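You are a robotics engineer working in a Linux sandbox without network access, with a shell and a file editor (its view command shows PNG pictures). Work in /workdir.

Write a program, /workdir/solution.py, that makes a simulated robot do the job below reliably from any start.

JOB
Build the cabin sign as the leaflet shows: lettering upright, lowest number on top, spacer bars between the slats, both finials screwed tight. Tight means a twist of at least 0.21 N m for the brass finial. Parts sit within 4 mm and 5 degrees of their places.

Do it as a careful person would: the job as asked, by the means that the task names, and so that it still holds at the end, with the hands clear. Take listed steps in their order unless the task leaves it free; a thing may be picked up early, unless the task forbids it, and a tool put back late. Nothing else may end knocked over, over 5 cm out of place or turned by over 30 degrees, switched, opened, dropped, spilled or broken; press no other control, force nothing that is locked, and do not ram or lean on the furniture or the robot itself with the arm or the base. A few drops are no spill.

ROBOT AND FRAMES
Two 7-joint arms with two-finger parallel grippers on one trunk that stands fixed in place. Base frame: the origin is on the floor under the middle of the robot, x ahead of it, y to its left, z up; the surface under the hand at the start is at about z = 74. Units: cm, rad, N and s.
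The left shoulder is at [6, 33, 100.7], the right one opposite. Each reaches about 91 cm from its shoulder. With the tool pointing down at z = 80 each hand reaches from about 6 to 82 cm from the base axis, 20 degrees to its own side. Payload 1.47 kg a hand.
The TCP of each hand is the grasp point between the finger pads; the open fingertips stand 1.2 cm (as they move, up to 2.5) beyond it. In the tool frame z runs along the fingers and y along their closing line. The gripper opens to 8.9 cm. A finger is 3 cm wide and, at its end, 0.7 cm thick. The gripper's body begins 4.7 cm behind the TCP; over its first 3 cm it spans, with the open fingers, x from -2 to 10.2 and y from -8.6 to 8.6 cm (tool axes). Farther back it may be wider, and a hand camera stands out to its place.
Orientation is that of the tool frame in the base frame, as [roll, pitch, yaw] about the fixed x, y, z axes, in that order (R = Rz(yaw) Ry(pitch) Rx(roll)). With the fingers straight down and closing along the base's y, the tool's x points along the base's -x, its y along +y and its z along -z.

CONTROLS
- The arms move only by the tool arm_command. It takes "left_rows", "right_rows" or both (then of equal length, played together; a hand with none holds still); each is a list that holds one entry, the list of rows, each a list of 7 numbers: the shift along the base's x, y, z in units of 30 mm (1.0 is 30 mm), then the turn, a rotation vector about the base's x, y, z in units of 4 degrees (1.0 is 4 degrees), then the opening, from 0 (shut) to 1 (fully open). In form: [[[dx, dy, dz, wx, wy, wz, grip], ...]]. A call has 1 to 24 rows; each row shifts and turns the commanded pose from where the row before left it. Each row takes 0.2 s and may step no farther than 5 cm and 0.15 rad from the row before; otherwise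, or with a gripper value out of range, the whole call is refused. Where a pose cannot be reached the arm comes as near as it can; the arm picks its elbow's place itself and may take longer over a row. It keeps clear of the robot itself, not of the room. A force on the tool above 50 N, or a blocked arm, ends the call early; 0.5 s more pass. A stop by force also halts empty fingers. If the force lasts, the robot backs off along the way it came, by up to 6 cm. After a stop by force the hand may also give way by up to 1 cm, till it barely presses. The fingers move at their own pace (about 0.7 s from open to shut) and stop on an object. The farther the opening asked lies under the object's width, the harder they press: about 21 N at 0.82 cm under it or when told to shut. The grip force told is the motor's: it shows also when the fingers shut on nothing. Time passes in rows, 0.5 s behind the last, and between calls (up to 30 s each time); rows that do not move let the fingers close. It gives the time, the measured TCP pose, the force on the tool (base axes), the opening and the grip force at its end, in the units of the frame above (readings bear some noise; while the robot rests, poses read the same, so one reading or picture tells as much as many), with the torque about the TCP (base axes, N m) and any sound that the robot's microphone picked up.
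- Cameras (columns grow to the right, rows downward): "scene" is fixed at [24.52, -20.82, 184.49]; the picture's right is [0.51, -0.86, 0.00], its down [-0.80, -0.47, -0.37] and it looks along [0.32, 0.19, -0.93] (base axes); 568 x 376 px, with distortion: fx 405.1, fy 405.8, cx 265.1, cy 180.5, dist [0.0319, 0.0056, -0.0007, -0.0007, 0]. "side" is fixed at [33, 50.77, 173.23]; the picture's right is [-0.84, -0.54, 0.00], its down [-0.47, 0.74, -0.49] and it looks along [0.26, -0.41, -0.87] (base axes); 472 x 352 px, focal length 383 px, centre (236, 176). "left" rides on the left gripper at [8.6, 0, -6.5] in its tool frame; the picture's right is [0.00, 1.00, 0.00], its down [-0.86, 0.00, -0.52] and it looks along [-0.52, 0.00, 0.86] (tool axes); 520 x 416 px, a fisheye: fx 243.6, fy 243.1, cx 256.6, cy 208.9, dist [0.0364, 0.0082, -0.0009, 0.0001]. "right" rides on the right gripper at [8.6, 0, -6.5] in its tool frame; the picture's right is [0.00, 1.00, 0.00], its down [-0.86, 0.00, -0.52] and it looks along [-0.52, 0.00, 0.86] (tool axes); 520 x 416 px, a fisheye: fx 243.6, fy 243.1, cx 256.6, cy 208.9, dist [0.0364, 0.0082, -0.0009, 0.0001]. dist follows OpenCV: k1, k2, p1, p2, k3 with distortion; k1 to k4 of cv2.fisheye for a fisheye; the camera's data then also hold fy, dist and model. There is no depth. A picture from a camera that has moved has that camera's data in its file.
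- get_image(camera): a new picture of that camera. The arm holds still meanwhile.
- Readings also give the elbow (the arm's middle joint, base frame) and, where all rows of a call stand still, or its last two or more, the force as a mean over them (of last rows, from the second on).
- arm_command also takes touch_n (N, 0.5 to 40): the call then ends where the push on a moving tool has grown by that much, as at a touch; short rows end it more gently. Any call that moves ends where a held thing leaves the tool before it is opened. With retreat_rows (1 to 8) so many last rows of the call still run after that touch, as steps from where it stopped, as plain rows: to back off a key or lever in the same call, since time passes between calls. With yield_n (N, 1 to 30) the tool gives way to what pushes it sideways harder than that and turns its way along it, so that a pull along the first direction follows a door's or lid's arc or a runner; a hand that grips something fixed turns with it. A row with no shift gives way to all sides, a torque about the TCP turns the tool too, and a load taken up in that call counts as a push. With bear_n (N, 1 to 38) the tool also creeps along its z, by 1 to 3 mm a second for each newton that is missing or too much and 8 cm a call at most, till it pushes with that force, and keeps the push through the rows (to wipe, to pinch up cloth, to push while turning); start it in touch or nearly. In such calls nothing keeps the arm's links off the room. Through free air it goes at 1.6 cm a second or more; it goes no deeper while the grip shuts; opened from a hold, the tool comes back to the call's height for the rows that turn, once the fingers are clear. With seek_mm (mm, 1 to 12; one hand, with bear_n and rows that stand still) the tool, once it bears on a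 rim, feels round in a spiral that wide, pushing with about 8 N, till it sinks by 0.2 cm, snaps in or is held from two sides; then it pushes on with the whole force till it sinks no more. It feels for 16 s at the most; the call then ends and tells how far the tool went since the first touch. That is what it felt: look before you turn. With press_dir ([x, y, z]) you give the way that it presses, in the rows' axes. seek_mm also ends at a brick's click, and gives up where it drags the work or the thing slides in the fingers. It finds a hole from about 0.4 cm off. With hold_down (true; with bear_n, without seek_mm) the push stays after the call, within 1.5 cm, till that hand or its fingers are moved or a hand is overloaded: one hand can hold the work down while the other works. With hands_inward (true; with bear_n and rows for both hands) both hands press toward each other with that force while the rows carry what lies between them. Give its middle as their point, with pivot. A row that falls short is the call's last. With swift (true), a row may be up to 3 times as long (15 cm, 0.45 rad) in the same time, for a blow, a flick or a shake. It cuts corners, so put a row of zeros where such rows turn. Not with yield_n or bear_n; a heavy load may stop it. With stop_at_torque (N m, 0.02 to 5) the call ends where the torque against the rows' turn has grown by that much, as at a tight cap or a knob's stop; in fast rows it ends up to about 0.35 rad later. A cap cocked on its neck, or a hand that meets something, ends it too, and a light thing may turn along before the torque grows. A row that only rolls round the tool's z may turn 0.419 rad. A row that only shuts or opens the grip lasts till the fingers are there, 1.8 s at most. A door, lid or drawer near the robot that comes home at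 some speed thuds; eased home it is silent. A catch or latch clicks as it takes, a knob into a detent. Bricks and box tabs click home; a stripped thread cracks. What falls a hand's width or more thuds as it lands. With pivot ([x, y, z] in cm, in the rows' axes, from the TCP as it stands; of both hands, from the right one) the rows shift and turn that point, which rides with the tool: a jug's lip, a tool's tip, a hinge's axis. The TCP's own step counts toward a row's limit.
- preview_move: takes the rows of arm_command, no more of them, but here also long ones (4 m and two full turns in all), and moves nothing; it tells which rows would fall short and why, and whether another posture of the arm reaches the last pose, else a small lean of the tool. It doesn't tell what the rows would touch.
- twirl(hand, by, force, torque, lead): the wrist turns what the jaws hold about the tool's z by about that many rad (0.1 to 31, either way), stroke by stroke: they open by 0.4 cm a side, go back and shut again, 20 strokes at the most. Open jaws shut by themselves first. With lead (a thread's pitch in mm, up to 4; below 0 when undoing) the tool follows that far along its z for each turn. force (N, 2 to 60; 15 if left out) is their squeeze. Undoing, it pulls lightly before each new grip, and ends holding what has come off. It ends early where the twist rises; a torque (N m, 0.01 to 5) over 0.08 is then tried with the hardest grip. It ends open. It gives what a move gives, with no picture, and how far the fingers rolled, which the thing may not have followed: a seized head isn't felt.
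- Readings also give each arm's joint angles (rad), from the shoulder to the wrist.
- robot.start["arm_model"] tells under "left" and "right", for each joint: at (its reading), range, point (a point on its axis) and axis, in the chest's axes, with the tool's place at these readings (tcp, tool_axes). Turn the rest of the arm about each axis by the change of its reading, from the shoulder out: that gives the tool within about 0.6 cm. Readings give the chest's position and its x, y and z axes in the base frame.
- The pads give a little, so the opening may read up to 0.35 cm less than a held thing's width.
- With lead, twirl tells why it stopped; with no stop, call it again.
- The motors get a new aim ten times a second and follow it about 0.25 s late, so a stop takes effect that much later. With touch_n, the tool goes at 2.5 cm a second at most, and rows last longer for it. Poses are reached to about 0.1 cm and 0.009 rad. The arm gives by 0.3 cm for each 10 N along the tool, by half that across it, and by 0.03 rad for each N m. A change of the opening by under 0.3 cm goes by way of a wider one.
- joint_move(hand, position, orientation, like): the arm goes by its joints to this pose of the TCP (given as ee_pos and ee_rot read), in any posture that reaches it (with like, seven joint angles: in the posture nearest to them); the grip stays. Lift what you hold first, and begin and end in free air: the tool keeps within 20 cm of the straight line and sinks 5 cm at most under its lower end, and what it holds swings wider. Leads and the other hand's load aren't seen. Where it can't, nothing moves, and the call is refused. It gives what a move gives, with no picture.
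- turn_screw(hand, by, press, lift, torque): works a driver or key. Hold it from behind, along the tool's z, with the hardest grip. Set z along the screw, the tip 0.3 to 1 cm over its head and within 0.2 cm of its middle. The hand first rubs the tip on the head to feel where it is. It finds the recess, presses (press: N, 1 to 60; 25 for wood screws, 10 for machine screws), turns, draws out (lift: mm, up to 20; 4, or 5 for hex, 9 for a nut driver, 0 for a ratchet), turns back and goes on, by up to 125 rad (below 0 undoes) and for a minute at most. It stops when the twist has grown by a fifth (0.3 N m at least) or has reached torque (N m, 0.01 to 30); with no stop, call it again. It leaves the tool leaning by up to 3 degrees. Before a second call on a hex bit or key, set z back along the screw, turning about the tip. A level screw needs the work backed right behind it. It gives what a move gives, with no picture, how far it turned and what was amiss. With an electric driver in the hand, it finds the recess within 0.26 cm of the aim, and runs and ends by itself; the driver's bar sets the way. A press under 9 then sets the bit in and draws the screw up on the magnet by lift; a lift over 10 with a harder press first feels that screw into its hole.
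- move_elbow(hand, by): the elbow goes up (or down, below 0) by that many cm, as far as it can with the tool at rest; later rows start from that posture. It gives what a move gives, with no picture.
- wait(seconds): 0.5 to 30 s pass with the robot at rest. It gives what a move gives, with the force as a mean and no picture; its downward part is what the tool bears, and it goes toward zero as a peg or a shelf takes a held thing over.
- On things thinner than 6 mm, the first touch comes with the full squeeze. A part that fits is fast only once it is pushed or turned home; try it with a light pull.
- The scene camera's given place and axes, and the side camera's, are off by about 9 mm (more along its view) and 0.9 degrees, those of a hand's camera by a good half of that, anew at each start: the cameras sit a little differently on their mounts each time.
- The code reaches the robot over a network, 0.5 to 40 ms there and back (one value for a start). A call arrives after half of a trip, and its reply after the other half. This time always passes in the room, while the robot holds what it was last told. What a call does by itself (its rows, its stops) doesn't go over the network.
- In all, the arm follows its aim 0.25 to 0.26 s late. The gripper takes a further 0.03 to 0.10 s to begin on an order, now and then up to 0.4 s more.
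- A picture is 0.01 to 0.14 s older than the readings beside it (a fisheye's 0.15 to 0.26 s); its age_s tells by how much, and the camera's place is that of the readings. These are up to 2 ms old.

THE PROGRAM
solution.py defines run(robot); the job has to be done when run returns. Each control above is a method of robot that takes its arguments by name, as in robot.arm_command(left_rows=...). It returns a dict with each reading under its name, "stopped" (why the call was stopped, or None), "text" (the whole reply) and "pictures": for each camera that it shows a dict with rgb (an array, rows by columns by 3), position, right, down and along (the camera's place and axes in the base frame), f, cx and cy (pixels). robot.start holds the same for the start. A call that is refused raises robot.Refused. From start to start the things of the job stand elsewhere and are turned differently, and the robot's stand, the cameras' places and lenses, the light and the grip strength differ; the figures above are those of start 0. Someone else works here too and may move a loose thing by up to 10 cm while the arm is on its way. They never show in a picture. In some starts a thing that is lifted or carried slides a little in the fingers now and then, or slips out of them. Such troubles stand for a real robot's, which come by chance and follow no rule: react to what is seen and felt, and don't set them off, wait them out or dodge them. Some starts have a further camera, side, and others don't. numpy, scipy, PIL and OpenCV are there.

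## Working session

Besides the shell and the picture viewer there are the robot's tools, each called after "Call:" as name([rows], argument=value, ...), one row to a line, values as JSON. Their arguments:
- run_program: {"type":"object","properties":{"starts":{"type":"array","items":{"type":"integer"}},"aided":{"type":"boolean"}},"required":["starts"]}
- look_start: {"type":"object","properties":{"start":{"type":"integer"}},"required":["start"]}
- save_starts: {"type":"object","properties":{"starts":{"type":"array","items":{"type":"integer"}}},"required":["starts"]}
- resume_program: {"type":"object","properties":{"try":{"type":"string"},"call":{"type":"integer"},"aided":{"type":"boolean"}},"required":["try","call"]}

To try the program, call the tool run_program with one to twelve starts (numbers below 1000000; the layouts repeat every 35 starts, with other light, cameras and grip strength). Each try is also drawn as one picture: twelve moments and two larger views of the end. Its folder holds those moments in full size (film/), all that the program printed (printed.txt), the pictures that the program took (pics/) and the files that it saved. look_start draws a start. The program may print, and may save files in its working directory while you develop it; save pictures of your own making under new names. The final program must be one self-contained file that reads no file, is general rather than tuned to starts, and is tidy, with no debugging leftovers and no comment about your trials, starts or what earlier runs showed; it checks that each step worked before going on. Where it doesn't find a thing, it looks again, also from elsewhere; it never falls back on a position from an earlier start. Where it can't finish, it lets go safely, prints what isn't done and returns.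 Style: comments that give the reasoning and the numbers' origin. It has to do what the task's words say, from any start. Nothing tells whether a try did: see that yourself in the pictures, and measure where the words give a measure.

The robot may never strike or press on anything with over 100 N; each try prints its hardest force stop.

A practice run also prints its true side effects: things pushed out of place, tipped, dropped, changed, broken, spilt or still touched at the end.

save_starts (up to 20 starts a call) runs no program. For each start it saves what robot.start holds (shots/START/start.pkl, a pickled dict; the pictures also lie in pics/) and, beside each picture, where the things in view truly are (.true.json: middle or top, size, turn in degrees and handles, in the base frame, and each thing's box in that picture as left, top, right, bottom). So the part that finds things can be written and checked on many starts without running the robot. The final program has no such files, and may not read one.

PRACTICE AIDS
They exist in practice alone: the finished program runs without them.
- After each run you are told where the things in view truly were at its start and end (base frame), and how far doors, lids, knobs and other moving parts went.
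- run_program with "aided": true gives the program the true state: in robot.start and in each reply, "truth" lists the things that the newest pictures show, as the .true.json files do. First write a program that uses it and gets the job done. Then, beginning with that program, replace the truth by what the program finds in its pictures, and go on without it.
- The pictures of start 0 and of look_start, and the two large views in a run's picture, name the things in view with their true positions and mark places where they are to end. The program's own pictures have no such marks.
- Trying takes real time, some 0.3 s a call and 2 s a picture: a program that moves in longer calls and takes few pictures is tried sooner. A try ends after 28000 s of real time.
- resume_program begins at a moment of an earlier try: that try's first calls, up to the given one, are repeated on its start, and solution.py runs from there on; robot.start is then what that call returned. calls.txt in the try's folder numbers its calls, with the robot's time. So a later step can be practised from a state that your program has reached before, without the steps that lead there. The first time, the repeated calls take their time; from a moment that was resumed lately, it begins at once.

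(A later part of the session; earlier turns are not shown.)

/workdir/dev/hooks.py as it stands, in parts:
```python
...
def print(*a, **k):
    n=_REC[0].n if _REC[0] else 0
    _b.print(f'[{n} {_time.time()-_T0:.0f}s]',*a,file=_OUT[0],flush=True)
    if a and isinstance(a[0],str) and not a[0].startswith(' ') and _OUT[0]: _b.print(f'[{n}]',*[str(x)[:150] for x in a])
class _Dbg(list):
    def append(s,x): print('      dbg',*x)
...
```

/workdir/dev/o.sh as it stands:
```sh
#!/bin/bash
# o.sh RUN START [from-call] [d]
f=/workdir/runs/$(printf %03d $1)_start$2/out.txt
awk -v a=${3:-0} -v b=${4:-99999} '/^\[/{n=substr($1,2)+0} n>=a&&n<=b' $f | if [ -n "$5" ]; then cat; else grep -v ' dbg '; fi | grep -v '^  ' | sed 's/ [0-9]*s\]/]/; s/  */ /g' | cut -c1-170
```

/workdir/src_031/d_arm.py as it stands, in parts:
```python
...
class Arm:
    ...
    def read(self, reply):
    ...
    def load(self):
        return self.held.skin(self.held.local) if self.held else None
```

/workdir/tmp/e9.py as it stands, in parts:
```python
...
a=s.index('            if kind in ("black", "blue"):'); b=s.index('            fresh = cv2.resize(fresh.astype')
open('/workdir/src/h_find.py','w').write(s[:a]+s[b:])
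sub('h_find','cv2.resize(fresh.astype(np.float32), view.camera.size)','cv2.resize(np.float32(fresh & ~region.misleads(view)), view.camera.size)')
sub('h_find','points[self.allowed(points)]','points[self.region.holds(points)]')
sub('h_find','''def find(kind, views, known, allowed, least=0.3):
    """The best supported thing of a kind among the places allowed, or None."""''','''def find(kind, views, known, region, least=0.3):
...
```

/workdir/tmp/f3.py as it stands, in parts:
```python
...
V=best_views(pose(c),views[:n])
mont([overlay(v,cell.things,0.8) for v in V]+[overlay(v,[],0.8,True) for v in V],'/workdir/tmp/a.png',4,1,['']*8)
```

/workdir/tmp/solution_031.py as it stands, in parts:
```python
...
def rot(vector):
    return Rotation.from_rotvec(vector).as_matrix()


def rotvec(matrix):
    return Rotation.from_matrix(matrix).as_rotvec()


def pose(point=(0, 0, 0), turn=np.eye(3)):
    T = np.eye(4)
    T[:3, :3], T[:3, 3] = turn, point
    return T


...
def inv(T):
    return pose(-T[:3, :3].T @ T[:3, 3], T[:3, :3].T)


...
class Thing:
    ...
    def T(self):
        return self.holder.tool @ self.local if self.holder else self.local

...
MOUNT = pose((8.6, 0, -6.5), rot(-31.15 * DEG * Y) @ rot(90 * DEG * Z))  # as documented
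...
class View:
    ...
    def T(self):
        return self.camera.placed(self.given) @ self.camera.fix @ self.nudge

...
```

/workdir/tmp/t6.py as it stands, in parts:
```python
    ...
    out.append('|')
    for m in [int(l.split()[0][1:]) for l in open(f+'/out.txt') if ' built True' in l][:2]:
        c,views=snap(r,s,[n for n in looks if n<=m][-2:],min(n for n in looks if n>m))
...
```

Call:
run_program(starts=[1056,1057,1071])

```text
start 1056: the program ran to its end; ended at 1149 s after 538 calls; force stops 0; side effects: none; picture: runs/032_start1056/film.png
truly, at the start (base frame, cm): sign plinth middle [63.4, 8.1, 75.8], turned 73.0 degrees; grooved post middle [42.5, -4.9, 85.3], turned -86.0 degrees; grooved post middle [79.3, -25.0, 75.7], turned -165.0 degrees; blue name slat middle [52.3, -25.0, 76.6], turned -180.0 degrees; spacer bar middle [52.3, 45.5, 76.2], turned -180.0 degrees; red name slat middle [52.3, -15.8, 76.6], turned -180.0 degrees; spacer bar middle [52.3, 41.9, 76.2], turned -180.0 degrees; black name slat middle [52.3, -29.6, 76.6], turned -180.0 degrees; spacer bar middle [52.3, 38.3, 76.2], turned -180.0 degrees; green name slat middle [52.3, -20.4, 76.6], turned -180.0 degrees; top rail middle [42.3, 16.6, 75.5], turned -102.0 degrees; brass finial middle [68.1, 45.4, 76.9], turned 73.0 degrees; brass finial middle [68.8, 38.3, 76.9], turned 90.0 degrees; spacer board middle [55.8, 38.3, 74.8], turned -90.0 degrees; slat board middle [55.8, -22.7, 75.5], turned -90.0 degrees
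truly, at the end (base frame, cm): sign plinth middle [60.7, 5.4, 75.8], turned 65.0 degrees; grooved post middle [66.2, 17.2, 86.7], turned -117.0 degrees; grooved post middle [55.2, -6.4, 86.7], turned 62.0 degrees; blue name slat middle [60.7, 5.4, 79.4], turned -114.0 degrees; spacer bar middle [60.7, 5.3, 91.4], turned -115.0 degrees; red name slat middle [60.7, 5.4, 84.2], turned -115.0 degrees; spacer bar middle [60.7, 5.3, 86.6], turned 65.0 degrees; black name slat middle [60.7, 5.4, 89.0], turned -114.0 degrees; spacer bar middle [60.7, 5.3, 81.8], turned 65.0 degrees; green name slat middle [60.7, 5.3, 93.8], turned 65.0 degrees; top rail middle [60.7, 5.2, 96.4], turned -115.0 degrees; brass finial middle [55.2, -6.4, 99.1], turned -132.0 degrees; brass finial middle [66.2, 17.2, 99.1], turned -76.0 degrees; green plaque middle [27.1, -65.0, 95.7], turned -180.0 degrees; lacquer spray can middle [-7.0, -62.0, 103.8], turned -180.0 degrees
truly, parts that move: lacquer spray button slides from 0 (shut) to 3 (open) mm: -0 at the start, -0 to -0 on the way, -0 at the end
[62] drawing the plinth 5 cm nearer
[488] the finial is tightened to 0.33 N m
[531] the finial is tightened to 0.33 N m
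[534] the sign is built
[538] end; cpu 171 s, wall 1094 s

start 1057: the program ran to its end; ended at 1271 s after 593 calls; force stops 0; side effects: none; picture: runs/032_start1057/film.png
truly, at the start (base frame, cm): sign plinth middle [60.2, 1.1, 75.8], turned -83.0 degrees; grooved post middle [82.6, -9.6, 75.7], turned -1.0 degrees; grooved post middle [70.8, -41.8, 76.1], turned -67.0 degrees; blue name slat middle [57.3, -30.0, 76.6], turned -180.0 degrees; spacer bar middle [57.9, 40.2, 76.2], turned -178.0 degrees; red name slat middle [57.3, -20.8, 76.6], turned -180.0 degrees; spacer bar middle [58.0, 36.6, 76.2], turned -178.0 degrees; black name slat middle [57.3, -34.6, 76.6], turned -180.0 degrees; spacer bar middle [58.1, 33.0, 76.2], turned -178.0 degrees; green name slat middle [57.3, -25.4, 76.6], turned -180.0 degrees; top rail middle [76.4, 2.1, 74.6], turned 86.0 degrees; brass finial middle [74.4, 39.7, 76.9], turned 92.0 degrees; brass finial middle [75.1, 34.8, 76.9], turned -50.0 degrees; slat board middle [60.8, -27.7, 75.5], turned -90.0 degrees; spacer board middle [61.6, 33.1, 74.8], turned -88.0 degrees
truly, at the end (base frame, cm): sign plinth middle [60.2, 1.1, 75.8], turned -83.0 degrees; grooved post middle [58.7, 14.0, 86.7], turned -86.0 degrees; grooved post middle [61.8, -11.8, 86.7], turned 94.0 degrees; blue name slat middle [60.2, 1.2, 79.4], turned -83.0 degrees; spacer bar middle [60.2, 1.2, 91.4], turned 97.0 degrees; red name slat middle [60.2, 1.2, 84.2], turned -83.0 degrees; spacer bar middle [60.2, 1.2, 86.6], turned 97.0 degrees; black name slat middle [60.2, 1.2, 89.0], turned 97.0 degrees; spacer bar middle [60.2, 1.2, 81.8], turned 97.0 degrees; green name slat middle [60.2, 1.1, 93.8], turned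 97.0 degrees; top rail middle [60.3, 1.2, 96.4], turned 97.0 degrees; brass finial middle [61.8, -11.8, 99.1], turned -81.0 degrees; brass finial middle [58.7, 14.0, 99.1], turned 139.0 degrees; green plaque middle [32.1, -70.0, 95.7], turned -180.0 degrees; lacquer spray can middle [-2.0, -67.0, 103.8], turned -180.0 degrees
[522] the finial is tightened to 0.33 N m
[548] the finial has been moved to a free spot
[588] the finial is tightened to 0.33 N m
[591] the sign is built
[593] end; cpu 209 s, wall 1295 s

start 1071: the program ran to its end; ended at 1384 s after 665 calls; force stops 0; side effects: none; picture: runs/032_start1071/film.png
truly, at the start (base frame, cm): sign plinth middle [69.9, 7.6, 75.8], turned -86.0 degrees; grooved post middle [66.9, -37.5, 75.7], turned 110.0 degrees; grooved post middle [83.6, -9.8, 76.2], turned 109.0 degrees; blue name slat middle [57.3, -25.0, 76.6], turned -180.0 degrees; spacer bar middle [57.7, 46.4, 76.2], turned 178.0 degrees; red name slat middle [57.3, -15.8, 76.6], turned -180.0 degrees; spacer bar middle [57.6, 42.8, 76.2], turned 178.0 degrees; black name slat middle [57.3, -29.6, 76.6], turned -180.0 degrees; spacer bar middle [57.4, 39.2, 76.2], turned 178.0 degrees; green name slat middle [57.3, -20.4, 76.6], turned -180.0 degrees; top rail middle [60.7, 33.2, 76.2], turned 178.0 degrees; brass finial middle [74.2, 44.7, 76.9], turned 88.0 degrees; brass finial middle [73.9, 38.6, 76.9], turned 88.0 degrees; slat board middle [60.8, -22.7, 75.5], turned -90.0 degrees; spacer board middle [60.9, 39.0, 74.8], turned -92.0 degrees
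truly, at the end (base frame, cm): sign plinth middle [58.2, 6.5, 75.8], turned -122.0 degrees; grooved post middle [51.2, -4.5, 86.7], turned 54.0 degrees; grooved post middle [65.1, 17.5, 86.7], turned -126.0 degrees; blue name slat middle [58.1, 6.4, 79.4], turned -122.0 degrees; spacer bar middle [58.1, 6.4, 91.4], turned 58.0 degrees; red name slat middle [58.2, 6.5, 84.2], turned 58.0 degrees; spacer bar middle [58.2, 6.5, 86.6], turned 58.0 degrees; black name slat middle [58.2, 6.6, 89.0], turned -122.0 degrees; spacer bar middle [58.2, 6.5, 81.8], turned 58.0 degrees; green name slat middle [58.2, 6.5, 93.8], turned -122.0 degrees; top rail middle [58.1, 6.4, 96.4], turned 58.0 degrees; brass finial middle [51.2, -4.5, 99.1], turned 70.0 degrees; brass finial middle [65.1, 17.5, 99.1], turned 95.0 degrees; green plaque middle [32.1, -65.0, 95.7], turned -180.0 degrees; lacquer spray can middle [-2.0, -62.0, 103.8], turned -180.0 degrees
truly, parts that move: lacquer spray button slides from 0 (shut) to 3 (open) mm: -0 at the start, -0 to -0 on the way, -0 at the end
[49] drawing the plinth 18 cm nearer
[71] drawing the plinth 6 cm nearer
[115] the post did not go in; trying again
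[615] the finial is tightened to 0.33 N m
[659] the finial is tightened to 0.33 N m
[662] the sign is built
[665] end; cpu 236 s, wall 1425 s
```

```bash
cd /workdir && cat runs/031_start1057/pics/549_left.json; echo; ls runs/031_start1057/pics | grep png | sed -n '/^5[2-7]/p' | tr '\n' ' '; echo;  ls runs/031_start1056/pics | grep png | awk -F_ '$1+0>430' | sort -n | sed 's/.png//; s/_left/L/; s/_right/R/' | tr '\n' ' '; echo; ls runs/031_start1071/pics | grep png | awk -F_ '$1+0>540' | sort -n | sed 's/.png//; s/_left/L/; s/_right/R/'| tr '\n' ' '
cat > tmp/m.py <<'EOF'
# m.py run:start call call ... [crop=x0,y0,x1,y1] [s=scale] [n=cols]
import sys,glob,cv2,numpy as np
run,st=sys.argv[1].split(':'); o=dict(a.split('=') for a in sys.argv[2:] if '=' in a); ims=[]
for c in [a for a in sys.argv[2:] if '=' not in a]:
    f=glob.glob(f'/workdir/runs/{int(run):03d}_start{st}/pics/{int(c):03d}_*.png')[0]; im=cv2.imread(f)
    if 'crop' in o:
        x0,y0,x1,y1=map(int,o['crop'].split(',')); im=im[y0:y1,x0:x1]
    s=float(o.get('s',1)); im=cv2.resize(im,None,fx=s,fy=s,interpolation=cv2.INTER_CUBIC)
    cv2.putText(im,f.split('/')[-1][:-4],(4,14),0,0.5,(0,255,255),1); ims.append(im)
n=int(o.get('n',3)); ims+=[ims[0]*0]*(-len(ims)%n)
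cv2.imwrite('/workdir/tmp/a.png',np.vstack([np.hstack(ims[i:i+n]) for i in range(0,len(ims),n)]))
EOF
python tmp/m.py 31:1057 541 545 549 566 n=2
```

```text
521_left.png 522_right.png 525_left.png 527_right.png 530_left.png 531_right.png 534_left.png 536_right.png 541_left.png 543_right.png 548_left.png 552_left.png 555_left.png 558_left.png 571_left.png 573_right.png 576_left.png 577_right.png 
431L 434L 439L 442L 452L 454R 457L 458R 463L 464R 470L 471R 476L 480L 483L 488L 499L 501R 507R 512R 515R 520L 522R 529R 533R 536R 542L 544R 550R 554R 557R 562L 564R 571R 575R 579R 583L 585R 591R 595R 598R 603L 605R 611R 615R 619R 623L 625R 639L 642L 645L 648L 651L 655L 658L 670L 672R 675L 676R 697L 698R 706L 715L 722L 727L 736L 743L 748R 759L 761R 764L 765R 772L 773R 779L 780R 788L 789R 795L 796R 802L 803R 809L 810R 816L 817R 825L 826R 833L 834R 849L 850R 856L 857R 863L 864R 872L 873R 884L 889L 893L 897L 899R 902L 903R 909L 910R 916L 917R 926L 927R 933L 934R 940L 941R 947L 948R 955L 956R 965L 966R 972L 973R 979L 980R 986L 987R 993L 994R 1002L 1003R 1014L 1018L 1023L 1027L 1029R 1032L 1033R 1039L 1040R 1055L 1056R 1065L 1066R 1072L 1073R 1079L 1080R 1086L 1087R 1094L 1095R 1104L 1105R 1111L 1112R 1118L 1119R 1125L 1126R 1132L 1133R 1142L 1143R 1153L 1156L 1161L 1165L 1167R 1170L 1171R 1177L 1178R 1184L 1185R 1205L 1207R 
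547L 549R 553L 554R 575L 576R 581L 595L 597R 600L 601R 607L 608R 624L 625R 633L 635R 641L 642R 648L 649R 655L 656R 662L 663R 672L 674R 680L 681R 687L 688R 694L 695R 701L 702R 710L 712R 723R 727R 730R 734L 736R 739L 740R 746L 747R 753L 754R 776L 777R cat: runs/031_start1057/pics/549_left.json: No such file or directory
Traceback (most recent call last):
  File "/workdir/tmp/m.py", line 5, in <module>
    f=glob.glob(f'/workdir/runs/{int(run):03d}_start{st}/pics/{int(c):03d}_*.png')[0]; im=cv2.imread(f)
      ~~~~~~~~~~~~~~~~~~~~~~~~~~~~~~~~~~~~~~~~~~~~~~~~~~~~~~~~~~~~~~~~~~~~~~~~~~~~^^^
IndexError: list index out of range
```

View /workdir/tmp/a.png

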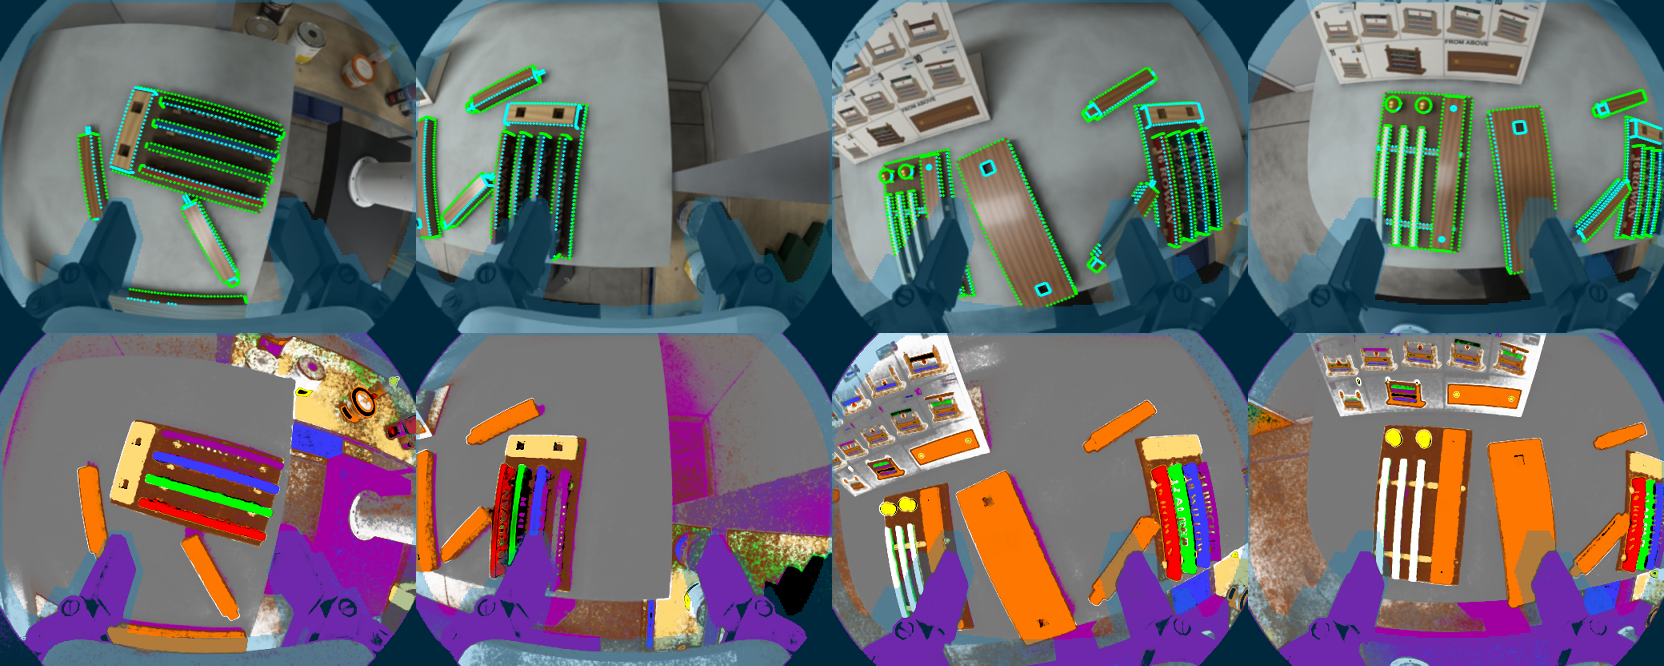

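```bash
cd /workdir && cat > tmp/pm.py <<'EOF'
import sys,glob,json,numpy as np
def pm(run,st):
    d=f'/workdir/runs/{int(run):03d}_start{st}'
    calls=[int(l.split()[0]) for l in open(d+'/calls.txt') if 'get_image' in l]
    fs=sorted([f for f in glob.glob(d+'/pics/*.png') if '/000_' not in f],key=lambda f:int(f.split('/')[-1].split('_')[0]))
    assert len(fs)==len(calls),(len(fs),len(calls))
    return dict(zip(calls,fs))
if __name__=='__main__':
    for c,f in pm(*sys.argv[1:3]).items():
        if int(sys.argv[3])<=c<=int(sys.argv[4]):
            j=json.load(open(f[:-4]+'.json')); print(c,f.split('/')[-1],np.round(j['position'],1),np.round(j['along'],2))
EOF
python tmp/pm.py 31 1057 500 580; cat runs/031_start1057/pics/548_left.json | tr -d ' \n' | cut -c1-500; echo; sed -n 505,545p runs/031_start1057/calls.txt | awk '{printf "%s:%s:%s ", $1,$2,substr($4,1,5)}'
```

```text
502 552_left.png [78.5 32.5 90.8] [-0.63 -0.73 -0.24]
505 555_left.png [ 71.9   5.3 111.9] [-0.51  0.01 -0.86]
508 558_left.png [75.3 26.3 92.1] [ 0.    0.52 -0.86]
520 571_left.png [ 54.4  21.5 110.4] [ 0.26 -0.45 -0.85]
522 573_right.png [ 39.5  14.1 107.3] [ 0.8  -0.18 -0.57]
525 576_left.png [ 54.5  21.6 110.6] [ 0.26 -0.45 -0.85]
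526 577_right.png [ 39.5  14.1 107.3] [ 0.8  -0.18 -0.57]
544 597_left.png [ 65.8   9.2 113.9] [-0.42  0.29 -0.86]
545 598_right.png [ 39.5  14.1 107.3] [ 0.8  -0.18 -0.57]
549 602_left.png [72.2 48.2 92. ] [ 0.14 -0.5  -0.85]
566 620_left.png [ 43.2  56.2 106.6] [ 0.38 -0.66 -0.64]
570 624_left.png [48.5  0.7 90.8] [-0.1   0.91 -0.41]
574 628_left.png [ 72.3  21.6 106.6] [-0.66  0.31 -0.69]
577 631_left.png [ 52.1  22.  113.9] [ 0.  0. -1.]
580 634_left.png [ 44.1  30.  113.9] [ 0. -0. -1.]
{"position":[38.82,-6.73,106.71],"right":[-0.2971,-0.865,-0.4043],"down":[-0.8997,0.3954,-0.1848],"along":[0.3197,0.3088,-0.8958],"f":243.6,"cx":256.6,"cy":208.9,"fy":243.1,"dist":[0.0364,0.0082,-0.0009,0.0001],"model":"fisheye","age_s":0.18}

505:802.6:get_i 506:807.5:joint 507:808.5:wait 508:808.5:get_i 509:810.0:arm_c 510:811.1:arm_c 511:814.5:arm_c 512:815.4:arm_c 513:818.7:arm_c 514:823.4:joint 515:826.4:joint 516:831.1:joint 517:833.7:joint 518:835.6:arm_c 519:836.6:wait 520:836.6:get_i 521:837.7:wait 522:837.8:get_i 523:839.1:arm_c 524:840.3:arm_c 525:840.3:get_i 526:840.4:get_i 527:842.2:arm_c 528:843.7:wait 529:846.4:arm_c 530:847.5:arm_c 531:851.9:arm_c 532:853.4:arm_c 533:854.9:wait 534:856.0:arm_c 535:857.0:arm_c 536:858.1:arm_c 537:859.0:arm_c 538:860.1:arm_c 539:929.3:twirl 540:995.4:twirl 541:996.2:arm_c 542:997.7:arm_c 543:998.7:wait 544:998.8:get_i 545:998.9:get_i 
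```

```bash
cd /workdir && python tmp/m.py 31:1057 602 620 624 628 n=4 s=0.8; ls runs/031_start1057/film
```

```text
00_0s.png
01_41s.png
02_100s.png
03_155s.png
04_214s.png
05_301s.png
06_466s.png
07_642s.png
08_834s.png
09_1048s.png
10_1233s.png
11_1407s.png
```

View /workdir/tmp/a.png

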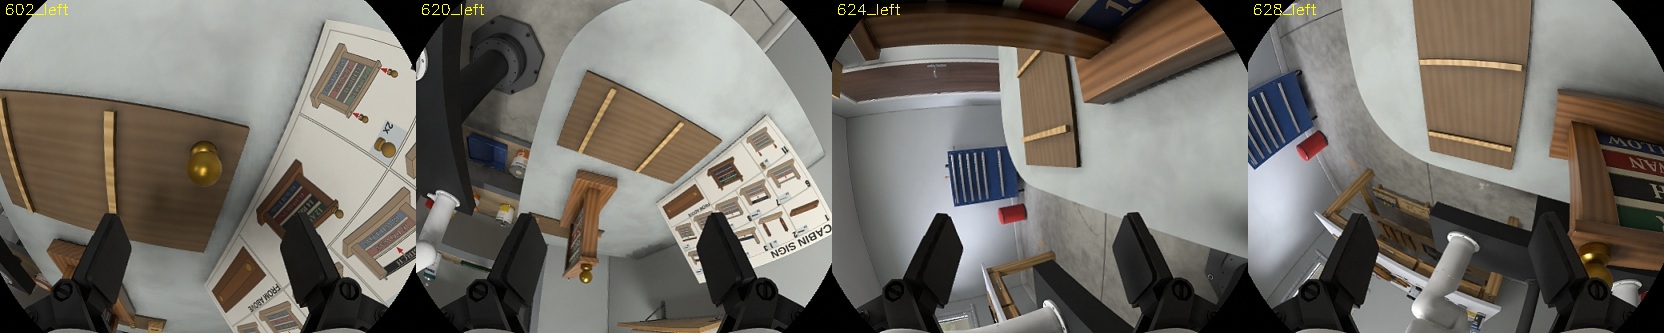

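View /workdir/runs/031_start1057/film/09_1048s.png

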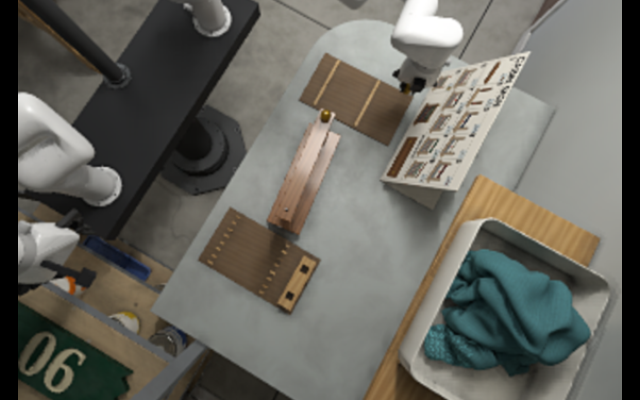

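```bash
cd /workdir; grep -H "slipped out" runs/0[12]*/out.txt runs/03*/out.txt | sed 's/runs\///; s/\/out.txt//' | cut -c1-90
```

```text
019_start51:[492 841s] the finial has slipped out of the fingers
019_start51:[525 890s] the finial has slipped out of the fingers
020_start51:[499 554s] the finial has slipped out of the fingers
021_start51:[500 28s] the finial has slipped out of the fingers
023_start65:[451 731s] the rail has slipped out of the fingers
026_start77:[295 671s] the spacer has slipped out of the fingers
026_start77:[516 1214s] the finial has slipped out of the fingers
026_start78:[407 906s] the slat 12 has slipped out of the fingers
026_start78:[921 2552s] the finial has slipped out of the fingers
026_start86:[431 957s] the spacer has slipped out of the fingers
027_start113:[328 825s] the slat 16 has slipped out of the fingers
027_start37:[421 1045s] the finial has slipped out of the fingers
027_start49:[471 1052s] the finial has slipped out of the fingers
027_start49:[567 1524s] the finial has slipped out of the fingers
027_start50:[66 245s] the post has slipped out of the fingers
027_start50:[759 1987s] the finial has slipped out of the fingers
027_start50:[792 2085s] the finial has slipped out of the fingers
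027_start53:[522 1189s] the finial has slipped out of the fingers
027_start93:[244 614s] the slat 16 has slipped out of the fingers
028_start55:[129 392s] the post has slipped out of the fingers
028_start55:[305 723s] the spacer has slipped out of the fingers
028_start55:[560 1172s] the rail has slipped out of the fingers
028_start60:[609 1331s] the finial has slipped out of the fingers
028_start63:[53 235s] the post has slipped out of the fingers
028_start67:[456 974s] the rail has slipped out of the fingers
028_start67:[488 1028s] the rail has slipped out of the fingers
028_start69:[447 932s] the finial has slipped out of the fingers
030_start72:[145 402s] the slat 18 has slipped out of the fingers
032_start1057:[173 288s] the slat 18 has slipped out of the fingers
032_start1071:[341 528s] the slat 14 has slipped out of the fingers
```

```bash
cd /workdir && cat dev/logs.py; cat > tmp/slips.py <<'EOF'
import sys,re,glob,os,numpy as np; sys.path.insert(0,'/workdir/dev')
from logs import load
from scipy.spatial.transform import Rotation as R
np.set_printoptions(precision=1,suppress=True,linewidth=200)
for f in sorted(glob.glob('/workdir/runs/02[6-9]*/out.txt')+glob.glob('/workdir/runs/03*/out.txt')):
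    ns=[int(m) for m in re.findall(r'\[(\d+) \d+s\] the finial has slipped',open(f).read())]
    run,s=re.search(r'(\d+)_start(\d+)',f).groups()
    if not ns: continue
    if not os.path.exists(f.replace('out.txt','log.pkl')): print(run,s,'no log'); continue
    L=[None]+[(n,kw,{k:v for k,v in d.items() if k!='pictures'}) for n,kw,d,t in load(int(run),int(s)) if n not in('note','start') and 'refused' not in d]
    for n in ns:
        name,kw,d=L[n]; side=kw.get('hand') or ('left' if 'left_rows' in kw or kw.get('camera')=='left' else 'right')
        k=n
        while L[k-1][2][side+'_grasp_force']>5: k-=1
        g=L[k][2]; z=R.from_euler('xyz',g[side+'_ee_rot']).as_matrix()[:,2]
        print(run,s,side,'grip',k,'gap',g[side+'_finger_gap'],'F',g[side+'_grasp_force'],'lean %.0f'%np.degrees(np.arccos(-z[2])),'dt %.1f..%.1f'%(L[n-1][2]['clock']-g['clock'],d['clock']-g['clock']),name,np.array(L[n-1][2][side+'_ee_pos']),np.array(d[side+'_ee_pos']),[L[j][2][side+'_finger_gap'] for j in range(k,n+1)][:8])
EOF
python tmp/slips.py; df -h /workdir | tail -1
```

```text
import pickle,glob
def folder(run,start=None):
    return glob.glob(f'/workdir/runs/{int(run):03d}_start{"*" if start is None else start}')[0]
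def load(run,start=None):
    f=open(folder(run,start)+'/log.pkl','rb'); out=[]
    while True:
        try: out.append(pickle.load(f))
        except Exception: return out
def pics(run,start=None):
    out={};tag=None;last=None;n=0
    for name,kw,d,t in load(run,start):
        if name=='note': tag=kw['tag']
        elif name=='get_image':
            out[tag or 'p%d'%n]=(kw['camera'],d['pictures'][kw['camera']],last); tag=None; n+=1
        elif 'left_ee_pos' in d: last=d
    return out
026 77 left grip 515 gap 2.81 F 21.0 lean 0 dt 0.0..3.3 arm_command [75.1 35.  78.5] [75.2 35.  85.6] [2.81, 0.0]
026 78 left grip 920 gap 2.84 F 28.1 lean 0 dt 0.0..2.4 arm_command [60.   8.9 77.8] [59.9  8.9 82. ] [2.84, 0.0]
027 37 left grip 419 gap 2.84 F 27.6 lean 0 dt 3.3..6.4 joint_move [65.6 33.9 85.5] [ 53.6  19.  101.9] [2.84, 2.84, 0.02]
027 49 left grip 469 gap 2.86 F 23.9 lean 0 dt 3.3..7.4 joint_move [68.2 43.2 85.7] [ 60.6  26.2 102.1] [2.86, 2.86, 0.01]
027 49 left grip 566 gap 2.83 F 23.0 lean 0 dt 0.0..3.3 arm_command [57.4 -3.3 77.8] [57.4 -3.4 84.8] [2.83, 0.0]
027 50 left grip 755 gap 2.84 F 24.4 lean 0 dt 9.8..12.5 joint_move [68.8 34.5 85.6] [48.8 25.2 95.3] [2.84, 2.84, 2.84, 2.84, 0.01]
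027 50 left grip 791 gap 2.8 F 25.5 lean 6 dt 0.0..2.8 arm_command [54.  22.4 77.5] [54.  22.4 82.6] [2.8, 0.0]
027 53 left grip 521 gap 2.79 F 28.0 lean 0 dt 0.0..3.1 arm_command [52.3 38.5 78.6] [52.3 38.6 84.3] [2.79, 0.0]
028 60 left grip 607 gap 2.87 F 27.6 lean 0 dt 3.4..7.0 joint_move [64.2 22.6 85.7] [ 57.8  15.9 102.7] [2.87, 2.87, 0.0]
028 69 left grip 445 gap 2.84 F 27.9 lean 0 dt 3.3..8.1 joint_move [68.6 39.6 85.6] [ 61.7  12.6 102.4] [2.84, 2.84, 0.0]
/dev/vda        252G   14G   68G  17% /
```

```bash
cd /workdir && python tmp/m.py 31:1056 764 765 772 773 n=2 s=1.3; cp tmp/a.png tmp/b.png;  python tmp/m.py 31:1071 641 642 n=2 s=1.3; python tmp/pm.py 31 1056 690 725
```

```text
700 759_left.png [ 52.2  12.3 107.3] [-0.04 -0.82 -0.57]
702 761_right.png [ 47.   -4.2 110.5] [ 0.5  -0.13 -0.85]
705 764_left.png [ 52.2  12.3 107.3] [-0.04 -0.82 -0.57]
706 765_right.png [ 47.3  -4.2 110.8] [ 0.5  -0.13 -0.86]
712 772_left.png [ 52.2  12.3 107.3] [-0.04 -0.82 -0.57]
713 773_right.png [ 47.2  -4.3 110.8] [ 0.5  -0.13 -0.86]
719 779_left.png [ 52.2  12.3 107.3] [-0.04 -0.82 -0.57]
720 780_right.png [ 47.2  -4.  110.7] [ 0.5  -0.14 -0.85]
```

View /workdir/tmp/b.png

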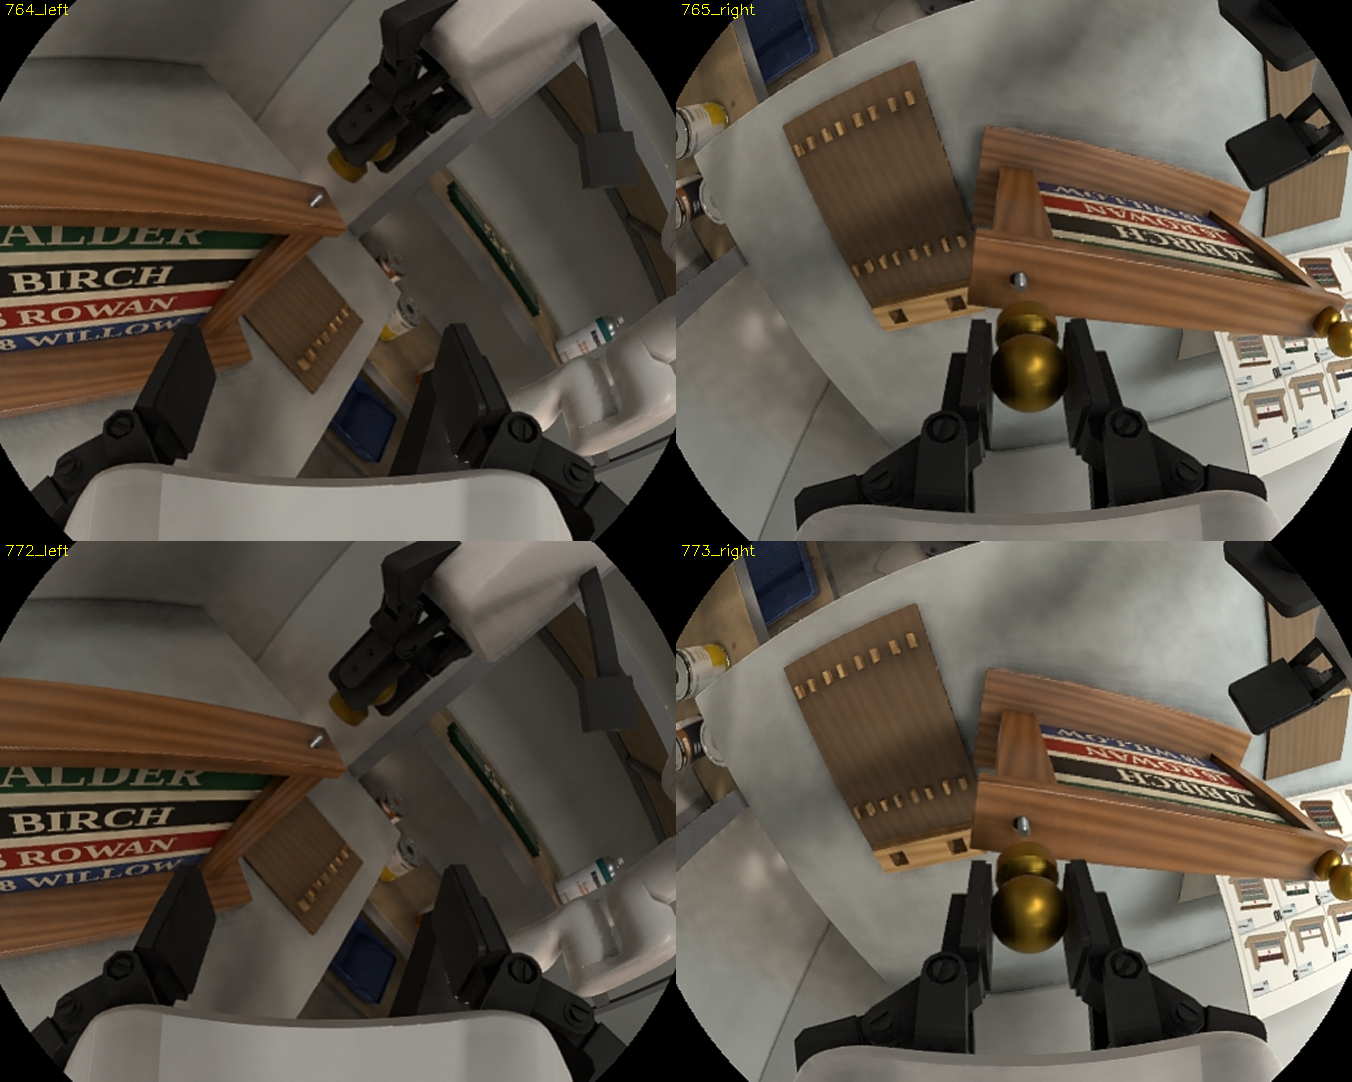

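View /workdir/tmp/a.png

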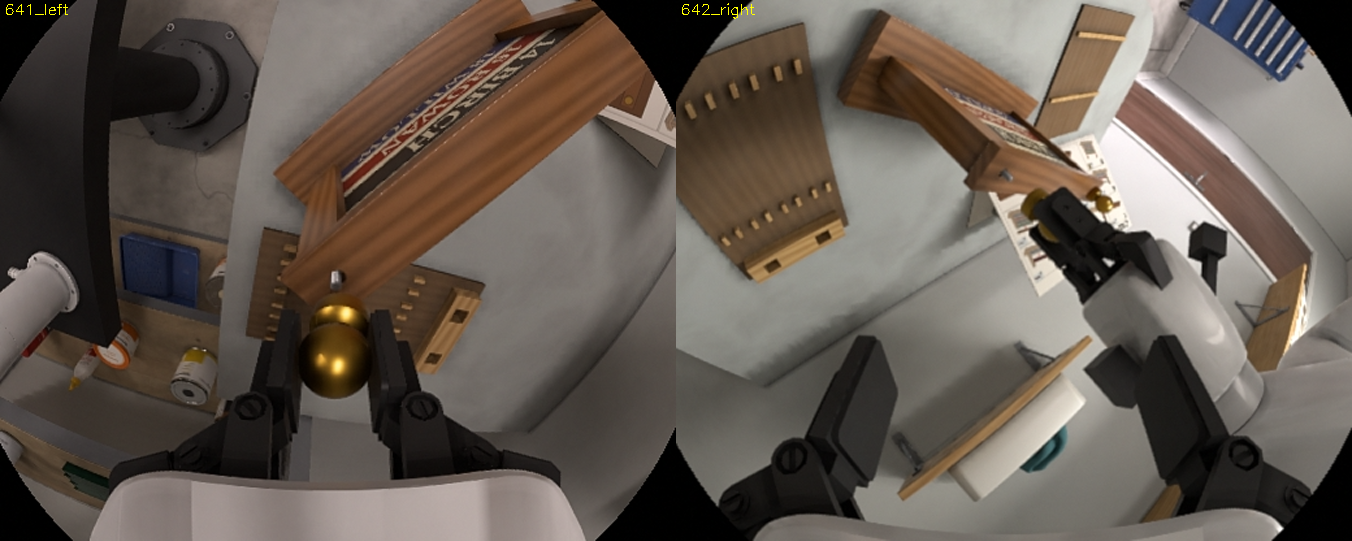

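```bash
cd /workdir && cat tmp/rt.py | sed -n 1,40p; cat > tmp/att.py <<'EOF'
import sys,json,numpy as np; sys.path.insert(0,'/workdir/tmp')
from pm import pm
exec(open('/workdir/tmp/solution_031.py').read())
np.set_printoptions(precision=2,suppress=True)
run,st,side,a,b=sys.argv[1:6]
P=pm(run,st); C={int(l.split()[0]):(float(l.split()[1]),l.split()[3]) for l in open(f'/workdir/runs/0{run}_start{st}/calls.txt')}
for c,f in P.items():
    if int(a)<=c<=int(b) and side in f:
        j=json.load(open(f[:-4]+'.json')); G=pose(j['position'],rot(rotvec(np.column_stack([j['right'],j['down'],j['along']])))); T=G@inv(MOUNT)
        nxt=[];k=c+1+(side=='left')
        while k in C and C[k][1]!='get_image': nxt.append('%s%.1f'%(C[k][1][0],C[k][0]-C[k-1][0])); k+=1
        print(c,T[:3,3],T[:2,0],T[:2,2]*57,' '.join(nxt[:9]))
EOF
python tmp/att.py 31 1056 right 700 1140
```

```text
exec(open('/workdir/dev/off.py').read())
def at(run,s,call):
    c,_=snap(run,s,[call]); n=0
    for name,kw,d,t in load(run,s)[1:]:
        if name=='note' or 'refused' in d: continue
        n+=1
        if n>call: break
        if name!='get_image':
            for a in c.arms: a.read(d); a.aim=a.tool.copy()
    return c
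if __name__=='__main__':
  for call in (79,161):
    c=at(19,42,call)
    for a in c.arms:
        print(a.side,a.held,a.tool[:3,3],a.tool[:3,2],a.q,a.gap)
    print(c.plinth.T[:3,3],c.middle)
702 [ 55.33  -6.43 104.06] [-0.97  0.26] [ 0.29 -0.03] a1.3 a1.2
706 [ 55.61  -6.38 104.31] [-0.97  0.26] [-0.15  0.21] a1.8 w1.5 a1.8 a0.9 a1.4
713 [ 55.44  -6.48 104.2 ] [-0.97  0.26] [-0.28  0.13] a1.7 w1.5 a1.8 a0.9 a1.4
720 [ 55.47  -6.19 104.22] [-0.97  0.26] [ 0.09 -0.13] a1.7 w1.5 a2.0 a0.9 a1.3 j4.0 w1.0
729 [ 55.48  -6.41 104.29] [-0.97  0.26] [-0.27  0.13] a1.6 w1.5 a1.8 a1.1 a1.3
736 [ 55.27  -6.49 104.35] [-0.97  0.26] [ 0.18 -0.08] a1.7 w1.5 a1.9 a0.9 a1.5
743 [ 55.44  -6.43 104.37] [-0.97  0.25] [0.21 0.1 ] a1.7 w1.5 a1.9 a0.9 a1.3
750 [ 55.21  -6.48 104.28] [-0.97  0.26] [ 0.04 -0.29] a1.7 w1.5 a1.8 a0.9 a1.3
757 [ 55.25  -6.53 104.32] [-0.97  0.26] [ 0.07 -0.27] a1.8 w1.5 a1.8 a1.0 a1.3 j3.5 w1.0
766 [ 55.31  -6.44 104.45] [-0.97  0.25] [0.13 0.1 ] a1.7 w1.5 a2.1 a1.0 a1.3
773 [ 55.29  -6.37 104.26] [-0.97  0.26] [-0.31  0.33] a1.6 w1.6 a2.4 a1.2 a4.1 a1.7 w1.5 a1.1 a3.9
789 [ 55.32  -6.47 104.45] [-0.97  0.26] [0.09 0.24] a1.7 w1.5 a1.8 a0.9 a1.3
796 [ 55.41  -6.76 104.37] [-0.97  0.25] [ 0.09 -0.15] a1.8 w1.5 a1.7 a0.9 a1.3
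803 [ 55.26  -6.61 104.46] [-0.97  0.26] [0.11 0.18] a1.7 w1.5 a1.7 a0.9 a1.3 j4.5 w1.0
812 [ 55.13  -6.56 104.46] [-0.96  0.26] [-0.08 -0.23] a1.8 w1.5 a1.8 a0.9 w1.5 w1.5 a0.7 j2.5 j2.0
837 [ 55.3   -6.48 104.16] [-0.97  0.25] [0.03 0.15] a1.3 a1.1
841 [ 55.06  -6.64 104.31] [-0.97  0.25] [-0.02  0.1 ] a1.7 w1.5 a1.8 a0.9 a1.4
848 [ 55.11  -6.54 104.36] [-0.96  0.26] [-0.1   0.08] a1.7 w1.5 a2.0 a0.9 a1.3
855 [ 55.18  -6.62 104.41] [-0.96  0.26] [0.02 0.08] a1.7 w1.5 a2.0 a0.9 a1.3 j5.1 j3.2 w1.0
865 [ 55.03  -6.64 104.33] [-0.97  0.25] [-0.02  0.05] a1.7 w1.5 a1.9 a0.9 a1.3
872 [ 54.94  -6.68 104.23] [-0.96  0.26] [0.12 0.12] a1.4 w1.5 a2.0 a0.9 a1.5
879 [ 54.86  -6.79 104.51] [-0.97  0.26] [0.12 0.13] a1.7 w1.5 a1.8 a0.9 a1.3
886 [ 54.95  -6.81 104.41] [-0.96  0.26] [-0.03 -0.3 ] a1.7 w1.5 a2.0 a0.9 a1.6
893 [ 55.11  -6.59 104.35] [-0.96  0.26] [ 0.12 -0.2 ] a1.6 w1.5 a2.0 a0.9 a1.4 j5.2 j3.2 w1.0
903 [ 55.03  -6.68 104.47] [-0.97  0.26] [-0.1   0.31] a1.7 w1.5 a1.7 a0.9 a1.3
910 [ 55.34  -6.58 104.47] [-0.96  0.26] [0.18 0.01] a1.7 w1.5 a1.6 a0.9 a1.3
917 [ 55.44  -6.67 104.43] [-0.97  0.26] [-0.34 -0.13] a1.7 w1.5 a1.9 a0.9 a1.3
924 [ 55.4   -6.59 104.46] [-0.97  0.26] [-0.06  0.35] a1.7 w1.5 a1.6 a0.9 a1.4
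931 [ 55.41  -6.58 104.57] [-0.96  0.26] [-0.12  0.29] a1.7 w1.5 a1.5 a0.9 a1.3 j4.4 w1.0
940 [ 55.4   -6.42 104.36] [-0.97  0.26] [-0.31 -0.13] a1.7 w1.5 a2.0 a0.9 w1.5 w1.5 a0.8 j2.1 j0.9
965 [ 55.26  -6.4  104.11] [-0.96  0.27] [0.34 0.06] a1.3 a1.1
969 [ 55.32  -6.7  104.23] [-0.97  0.26] [-0.35 -0.14] a1.8 w1.5 a1.7 a0.9 a1.3
976 [ 55.36  -6.72 104.35] [-0.96  0.26] [ 0.12 -0.04] a1.6 w1.6 a2.4 a1.2 a4.1 a2.2 w1.5 a1.2 a3.9
992 [ 55.26  -6.7  104.45] [-0.97  0.26] [ 0.03 -0.  ] a1.7 w1.5 a1.5 a0.9 a1.3 j6.6 j2.3 w1.0
1002 [ 55.32  -6.68 104.45] [-0.96  0.27] [0.11 0.06] a1.7 w1.5 a1.6 a0.9 a1.3
1009 [ 55.13  -6.59 104.42] [-0.97  0.26] [0.03 0.02] a1.7 w1.5 a1.8 a1.7 a1.3
1016 [ 55.24  -6.67 104.46] [-0.96  0.27] [0.15 0.05] a1.7 w1.5 a2.0 a0.9 a1.3
1023 [ 55.32  -6.67 104.32] [-0.97  0.26] [0.15 0.04] a1.7 w1.5 a1.9 a0.9 a1.6
1030 [ 55.27  -6.65 104.47] [-0.96  0.27] [-0.11 -0.21] a1.6 w1.5 a1.9 a0.9 a1.3 j5.5 j1.3 w1.0
1040 [ 55.36  -6.42 104.53] [-0.96  0.27] [0.11 0.25] a1.7 w1.6 a1.7 a0.9 a1.3
1047 [ 55.38  -6.57 104.37] [-0.97  0.26] [-0.07 -0.06] a1.7 w1.5 a1.6 a0.9 a1.3
1054 [ 55.38  -6.58 104.27] [-0.96  0.27] [-0.13 -0.09] a1.7 w1.5 a1.9 a0.9 a1.3
1061 [ 55.22  -6.61 104.43] [-0.97  0.26] [-0.13 -0.11] a1.7 w1.5 a1.9 a0.9 a1.3
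1068 [ 55.09  -6.78 104.33] [-0.97  0.26] [-0.16  0.2 ] a1.6 w1.5 a2.0 a0.9 a1.3 j6.3 j1.9 w1.0
1078 [ 55.15  -6.51 104.29] [-0.96  0.26] [ 0.02 -0.09] a1.6 w1.5 a2.0 a0.9 w1.5 w1.5 a0.7 j1.8 w1.1
1101 [ 55.09  -6.54 104.17] [-0.96  0.26] [ 0.   -0.08] a1.3 a1.1
1105 [ 54.95  -6.68 104.45] [-0.96  0.27] [0.25 0.33] a1.6 w1.5 a2.0 a0.9 a1.3
1112 [ 55.07  -6.59 104.45] [-0.96  0.26] [-0.05 -0.13] a1.7 w1.5 a1.9 a1.0 a1.3
1119 [ 54.84  -6.49 104.46] [-0.96  0.27] [ 0.03 -0.12] a1.6 w1.6 a1.9 a1.1 a4.2 a1.5 w1.5 a1.1 a1.0
1139 [ 55.09  -6.39 107.21] [0.9  0.44] [ 0.99 -0.57] j2.9 j2.1 j3.6
```

```bash
cd /workdir && sed -n 680,703p runs/031_start1056/calls.txt | awk '{printf "%s:%s:%s ", $1,$2,substr($4,1,5)}'; echo; python tmp/att.py 31 1071 left 545 720; sed -n 535,556p runs/031_start1071/calls.txt | awk '{printf "%s:%s:%s ", $1,$2,substr($4,1,5)}'; echo;  dev/o.sh 32 1056 455 535 | cut -c1-150
```

```text
680:1307.5:arm_c 681:1308.4:arm_c 682:1309.8:arm_c 683:1310.8:wait 684:1310.8:get_i 685:1315.3:joint 686:1319.7:joint 687:1321.7:joint 688:1322.7:wait 689:1322.7:get_i 690:1324.0:arm_c 691:1325.1:arm_c 692:1328.4:arm_c 693:1329.5:arm_c 694:1332.8:arm_c 695:1335.5:joint 696:1336.9:joint 697:1342.3:joint 698:1343.4:arm_c 699:1344.4:wait 700:1344.4:get_i 701:1345.5:wait 702:1345.5:get_i 703:1346.8:arm_c 
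545 [ 51.06  -4.69 103.99] [-0.26  0.97] [ 0.   -0.03] 
550 [ 51.57  -5.05 104.14] [-0.26  0.97] [ 0.   -0.04] a1.7 w1.5 a1.7 a0.9 a1.3
557 [ 51.6   -4.92 104.21] [-0.26  0.97] [ 0.01 -0.02] a1.8 w1.5 a2.5 a1.1 a4.1 a1.5 w1.5 a1.1 a3.9
573 [ 51.07  -4.79 104.24] [-0.26  0.97] [0.1 0.1] a1.7 w1.5 a1.9 a0.9 a1.3 j5.3 j2.2
582 [ 51.08  -4.66 104.24] [-0.26  0.97] [-0.36 -0.16] 
590 [ 51.06  -4.59 104.31] [-0.26  0.97] [0.06 0.12] a1.8 w1.4 a1.9 a0.9 a1.3
597 [ 51.19  -4.46 104.37] [-0.25  0.97] [-0.16 -0.15] a1.8 w1.5 a1.8 a0.9 a1.3
604 [ 50.98  -4.39 104.28] [-0.26  0.96] [0.13 0.26] a1.8 w1.5 a1.9 a0.9 a1.3
611 [ 51.13  -4.47 104.29] [-0.26  0.97] [-0.23 -0.03] a1.8 w1.5 a1.9 a0.9 a1.3 j7.4 j3.1
620 [ 51.    -4.45 104.37] [-0.26  0.97] [0.2  0.22] 
628 [ 50.86  -4.73 104.28] [-0.26  0.97] [0.07 0.32] a1.7 w1.5 a1.5 a0.9 a1.3
635 [ 51.07  -4.65 104.26] [-0.26  0.97] [-0.06  0.25] a1.8 w1.5 a1.8 a0.9 a1.3
642 [ 50.98  -4.64 104.26] [-0.26  0.97] [ 0.09 -0.06] a1.7 w1.5 a2.1 a0.9 a1.5
649 [ 50.96  -4.64 104.29] [-0.26  0.97] [ 0.08 -0.05] a1.7 w1.5 a2.0 a0.9 a1.3 j6.6 j1.8
658 [ 50.85  -4.66 104.27] [-0.25  0.97] [ 0.05 -0.04] 
681 [ 50.95  -4.67 104.06] [-0.26  0.96] [-0.02  0.02] 
686 [ 51.02  -4.59 104.23] [-0.26  0.96] [0.   0.03] a1.8 w1.5 a1.7 a1.0 a1.3
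693 [ 50.95  -4.45 104.27] [-0.25  0.97] [-0.1  0.1] a1.8 w1.5 a2.0 a0.9 a1.3
700 [ 50.99  -4.4  104.42] [-0.26  0.96] [ 0.02 -0.12] a1.8 w1.5 a2.3 a1.1 a4.1 a1.5 w1.5 a1.1 a0.9
720 [ 51.01  -4.63 107.38] [-0.72 -0.7 ] [-0.19  0.22] j4.3 j3.9
535:1032.7:arm_c 536:1033.8:arm_c 537:1037.1:arm_c 538:1041.4:joint 539:1043.2:joint 540:1045.6:joint 541:1046.8:joint 542:1053.5:joint 543:1055.8:joint 544:1056.8:wait 545:1056.8:get_i 546:1057.9:wait 547:1057.9:get_i 548:1059.3:arm_c 549:1060.4:arm_c 550:1060.4:get_i 551:1060.5:get_i 552:1062.2:arm_c 553:1063.7:wait 554:1065.4:arm_c 555:1066.3:arm_c 556:1067.6:arm_c 
[467] off [-0.06 0.05 2.15] turn [ 0.04 0.21 -0.23] hold [-0.16 0. 1.07] mouths [66.26 16.99]
[471] off [ 0.06 -0.02 2.4 ] turn [ 0.28 -0.22 -0.25] hold [-0.15 0.02 1.07] mouths [66.24 16.99]
[472] at 0.3 [-0.02 -0.12 0.41]
[474] entered [-0.02 0.02 -0.41] [-1.7 -0.3 0.7]
[478] pull 0.77 [-0.25 0.86 -4.08]
[483] plumb [ 0.08 -0.09 0.51] [ 0.01 -0.05 1.06] [0.4 0.1 0.1]
[484] twirl None 15.882 None [0.04 0.25 0.84]
[485] twirl None 15.708 None [-0.05 0.25 0.62]
[486] twirl the twist at the wrist rose to the torque asked for 1.501 None [-0.13 0.26 0.58]
[488] the finial is tightened to 0.33 N m
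[491] built True [-0.07 0.04 0.08] [ 0. 0. -0.]
[491] == checkpoint finial
[511] off [-0.73 0.35 2.24] turn [-0.13 0.18 -0.29] hold [0.06 0.01 1.11] mouths [55.95 -6.8 ]
[515] off [ 0.06 -0.03 2.36] turn [ 0.3 -0.08 0.19] hold [0.06 0.02 1.11] mouths [55.88 -6.8 ]
[516] at 0.3 [-0.02 0.01 0.38]
[518] entered [-0.04 -0.06 -0.35] [-0.2 1. 0.9]
[522] pull 0.64 [-0.09 0.58 -5.3 ]
[527] plumb [ 0.79 -0.46 0.52] [ 0.06 -0.08 1.11] [2.5 0.3 2.4]
[528] twirl None 19.024 None [-0.02 -0.06 0.93]
[529] twirl the twist at the wrist rose to the torque asked for 13.509 None [-0.04 0.04 0.73]
[531] the finial is tightened to 0.33 N m
[534] built True [ 0.02 -0.03 0.05] [ 0. 0.74 -0. ]
[534] the sign is built
```

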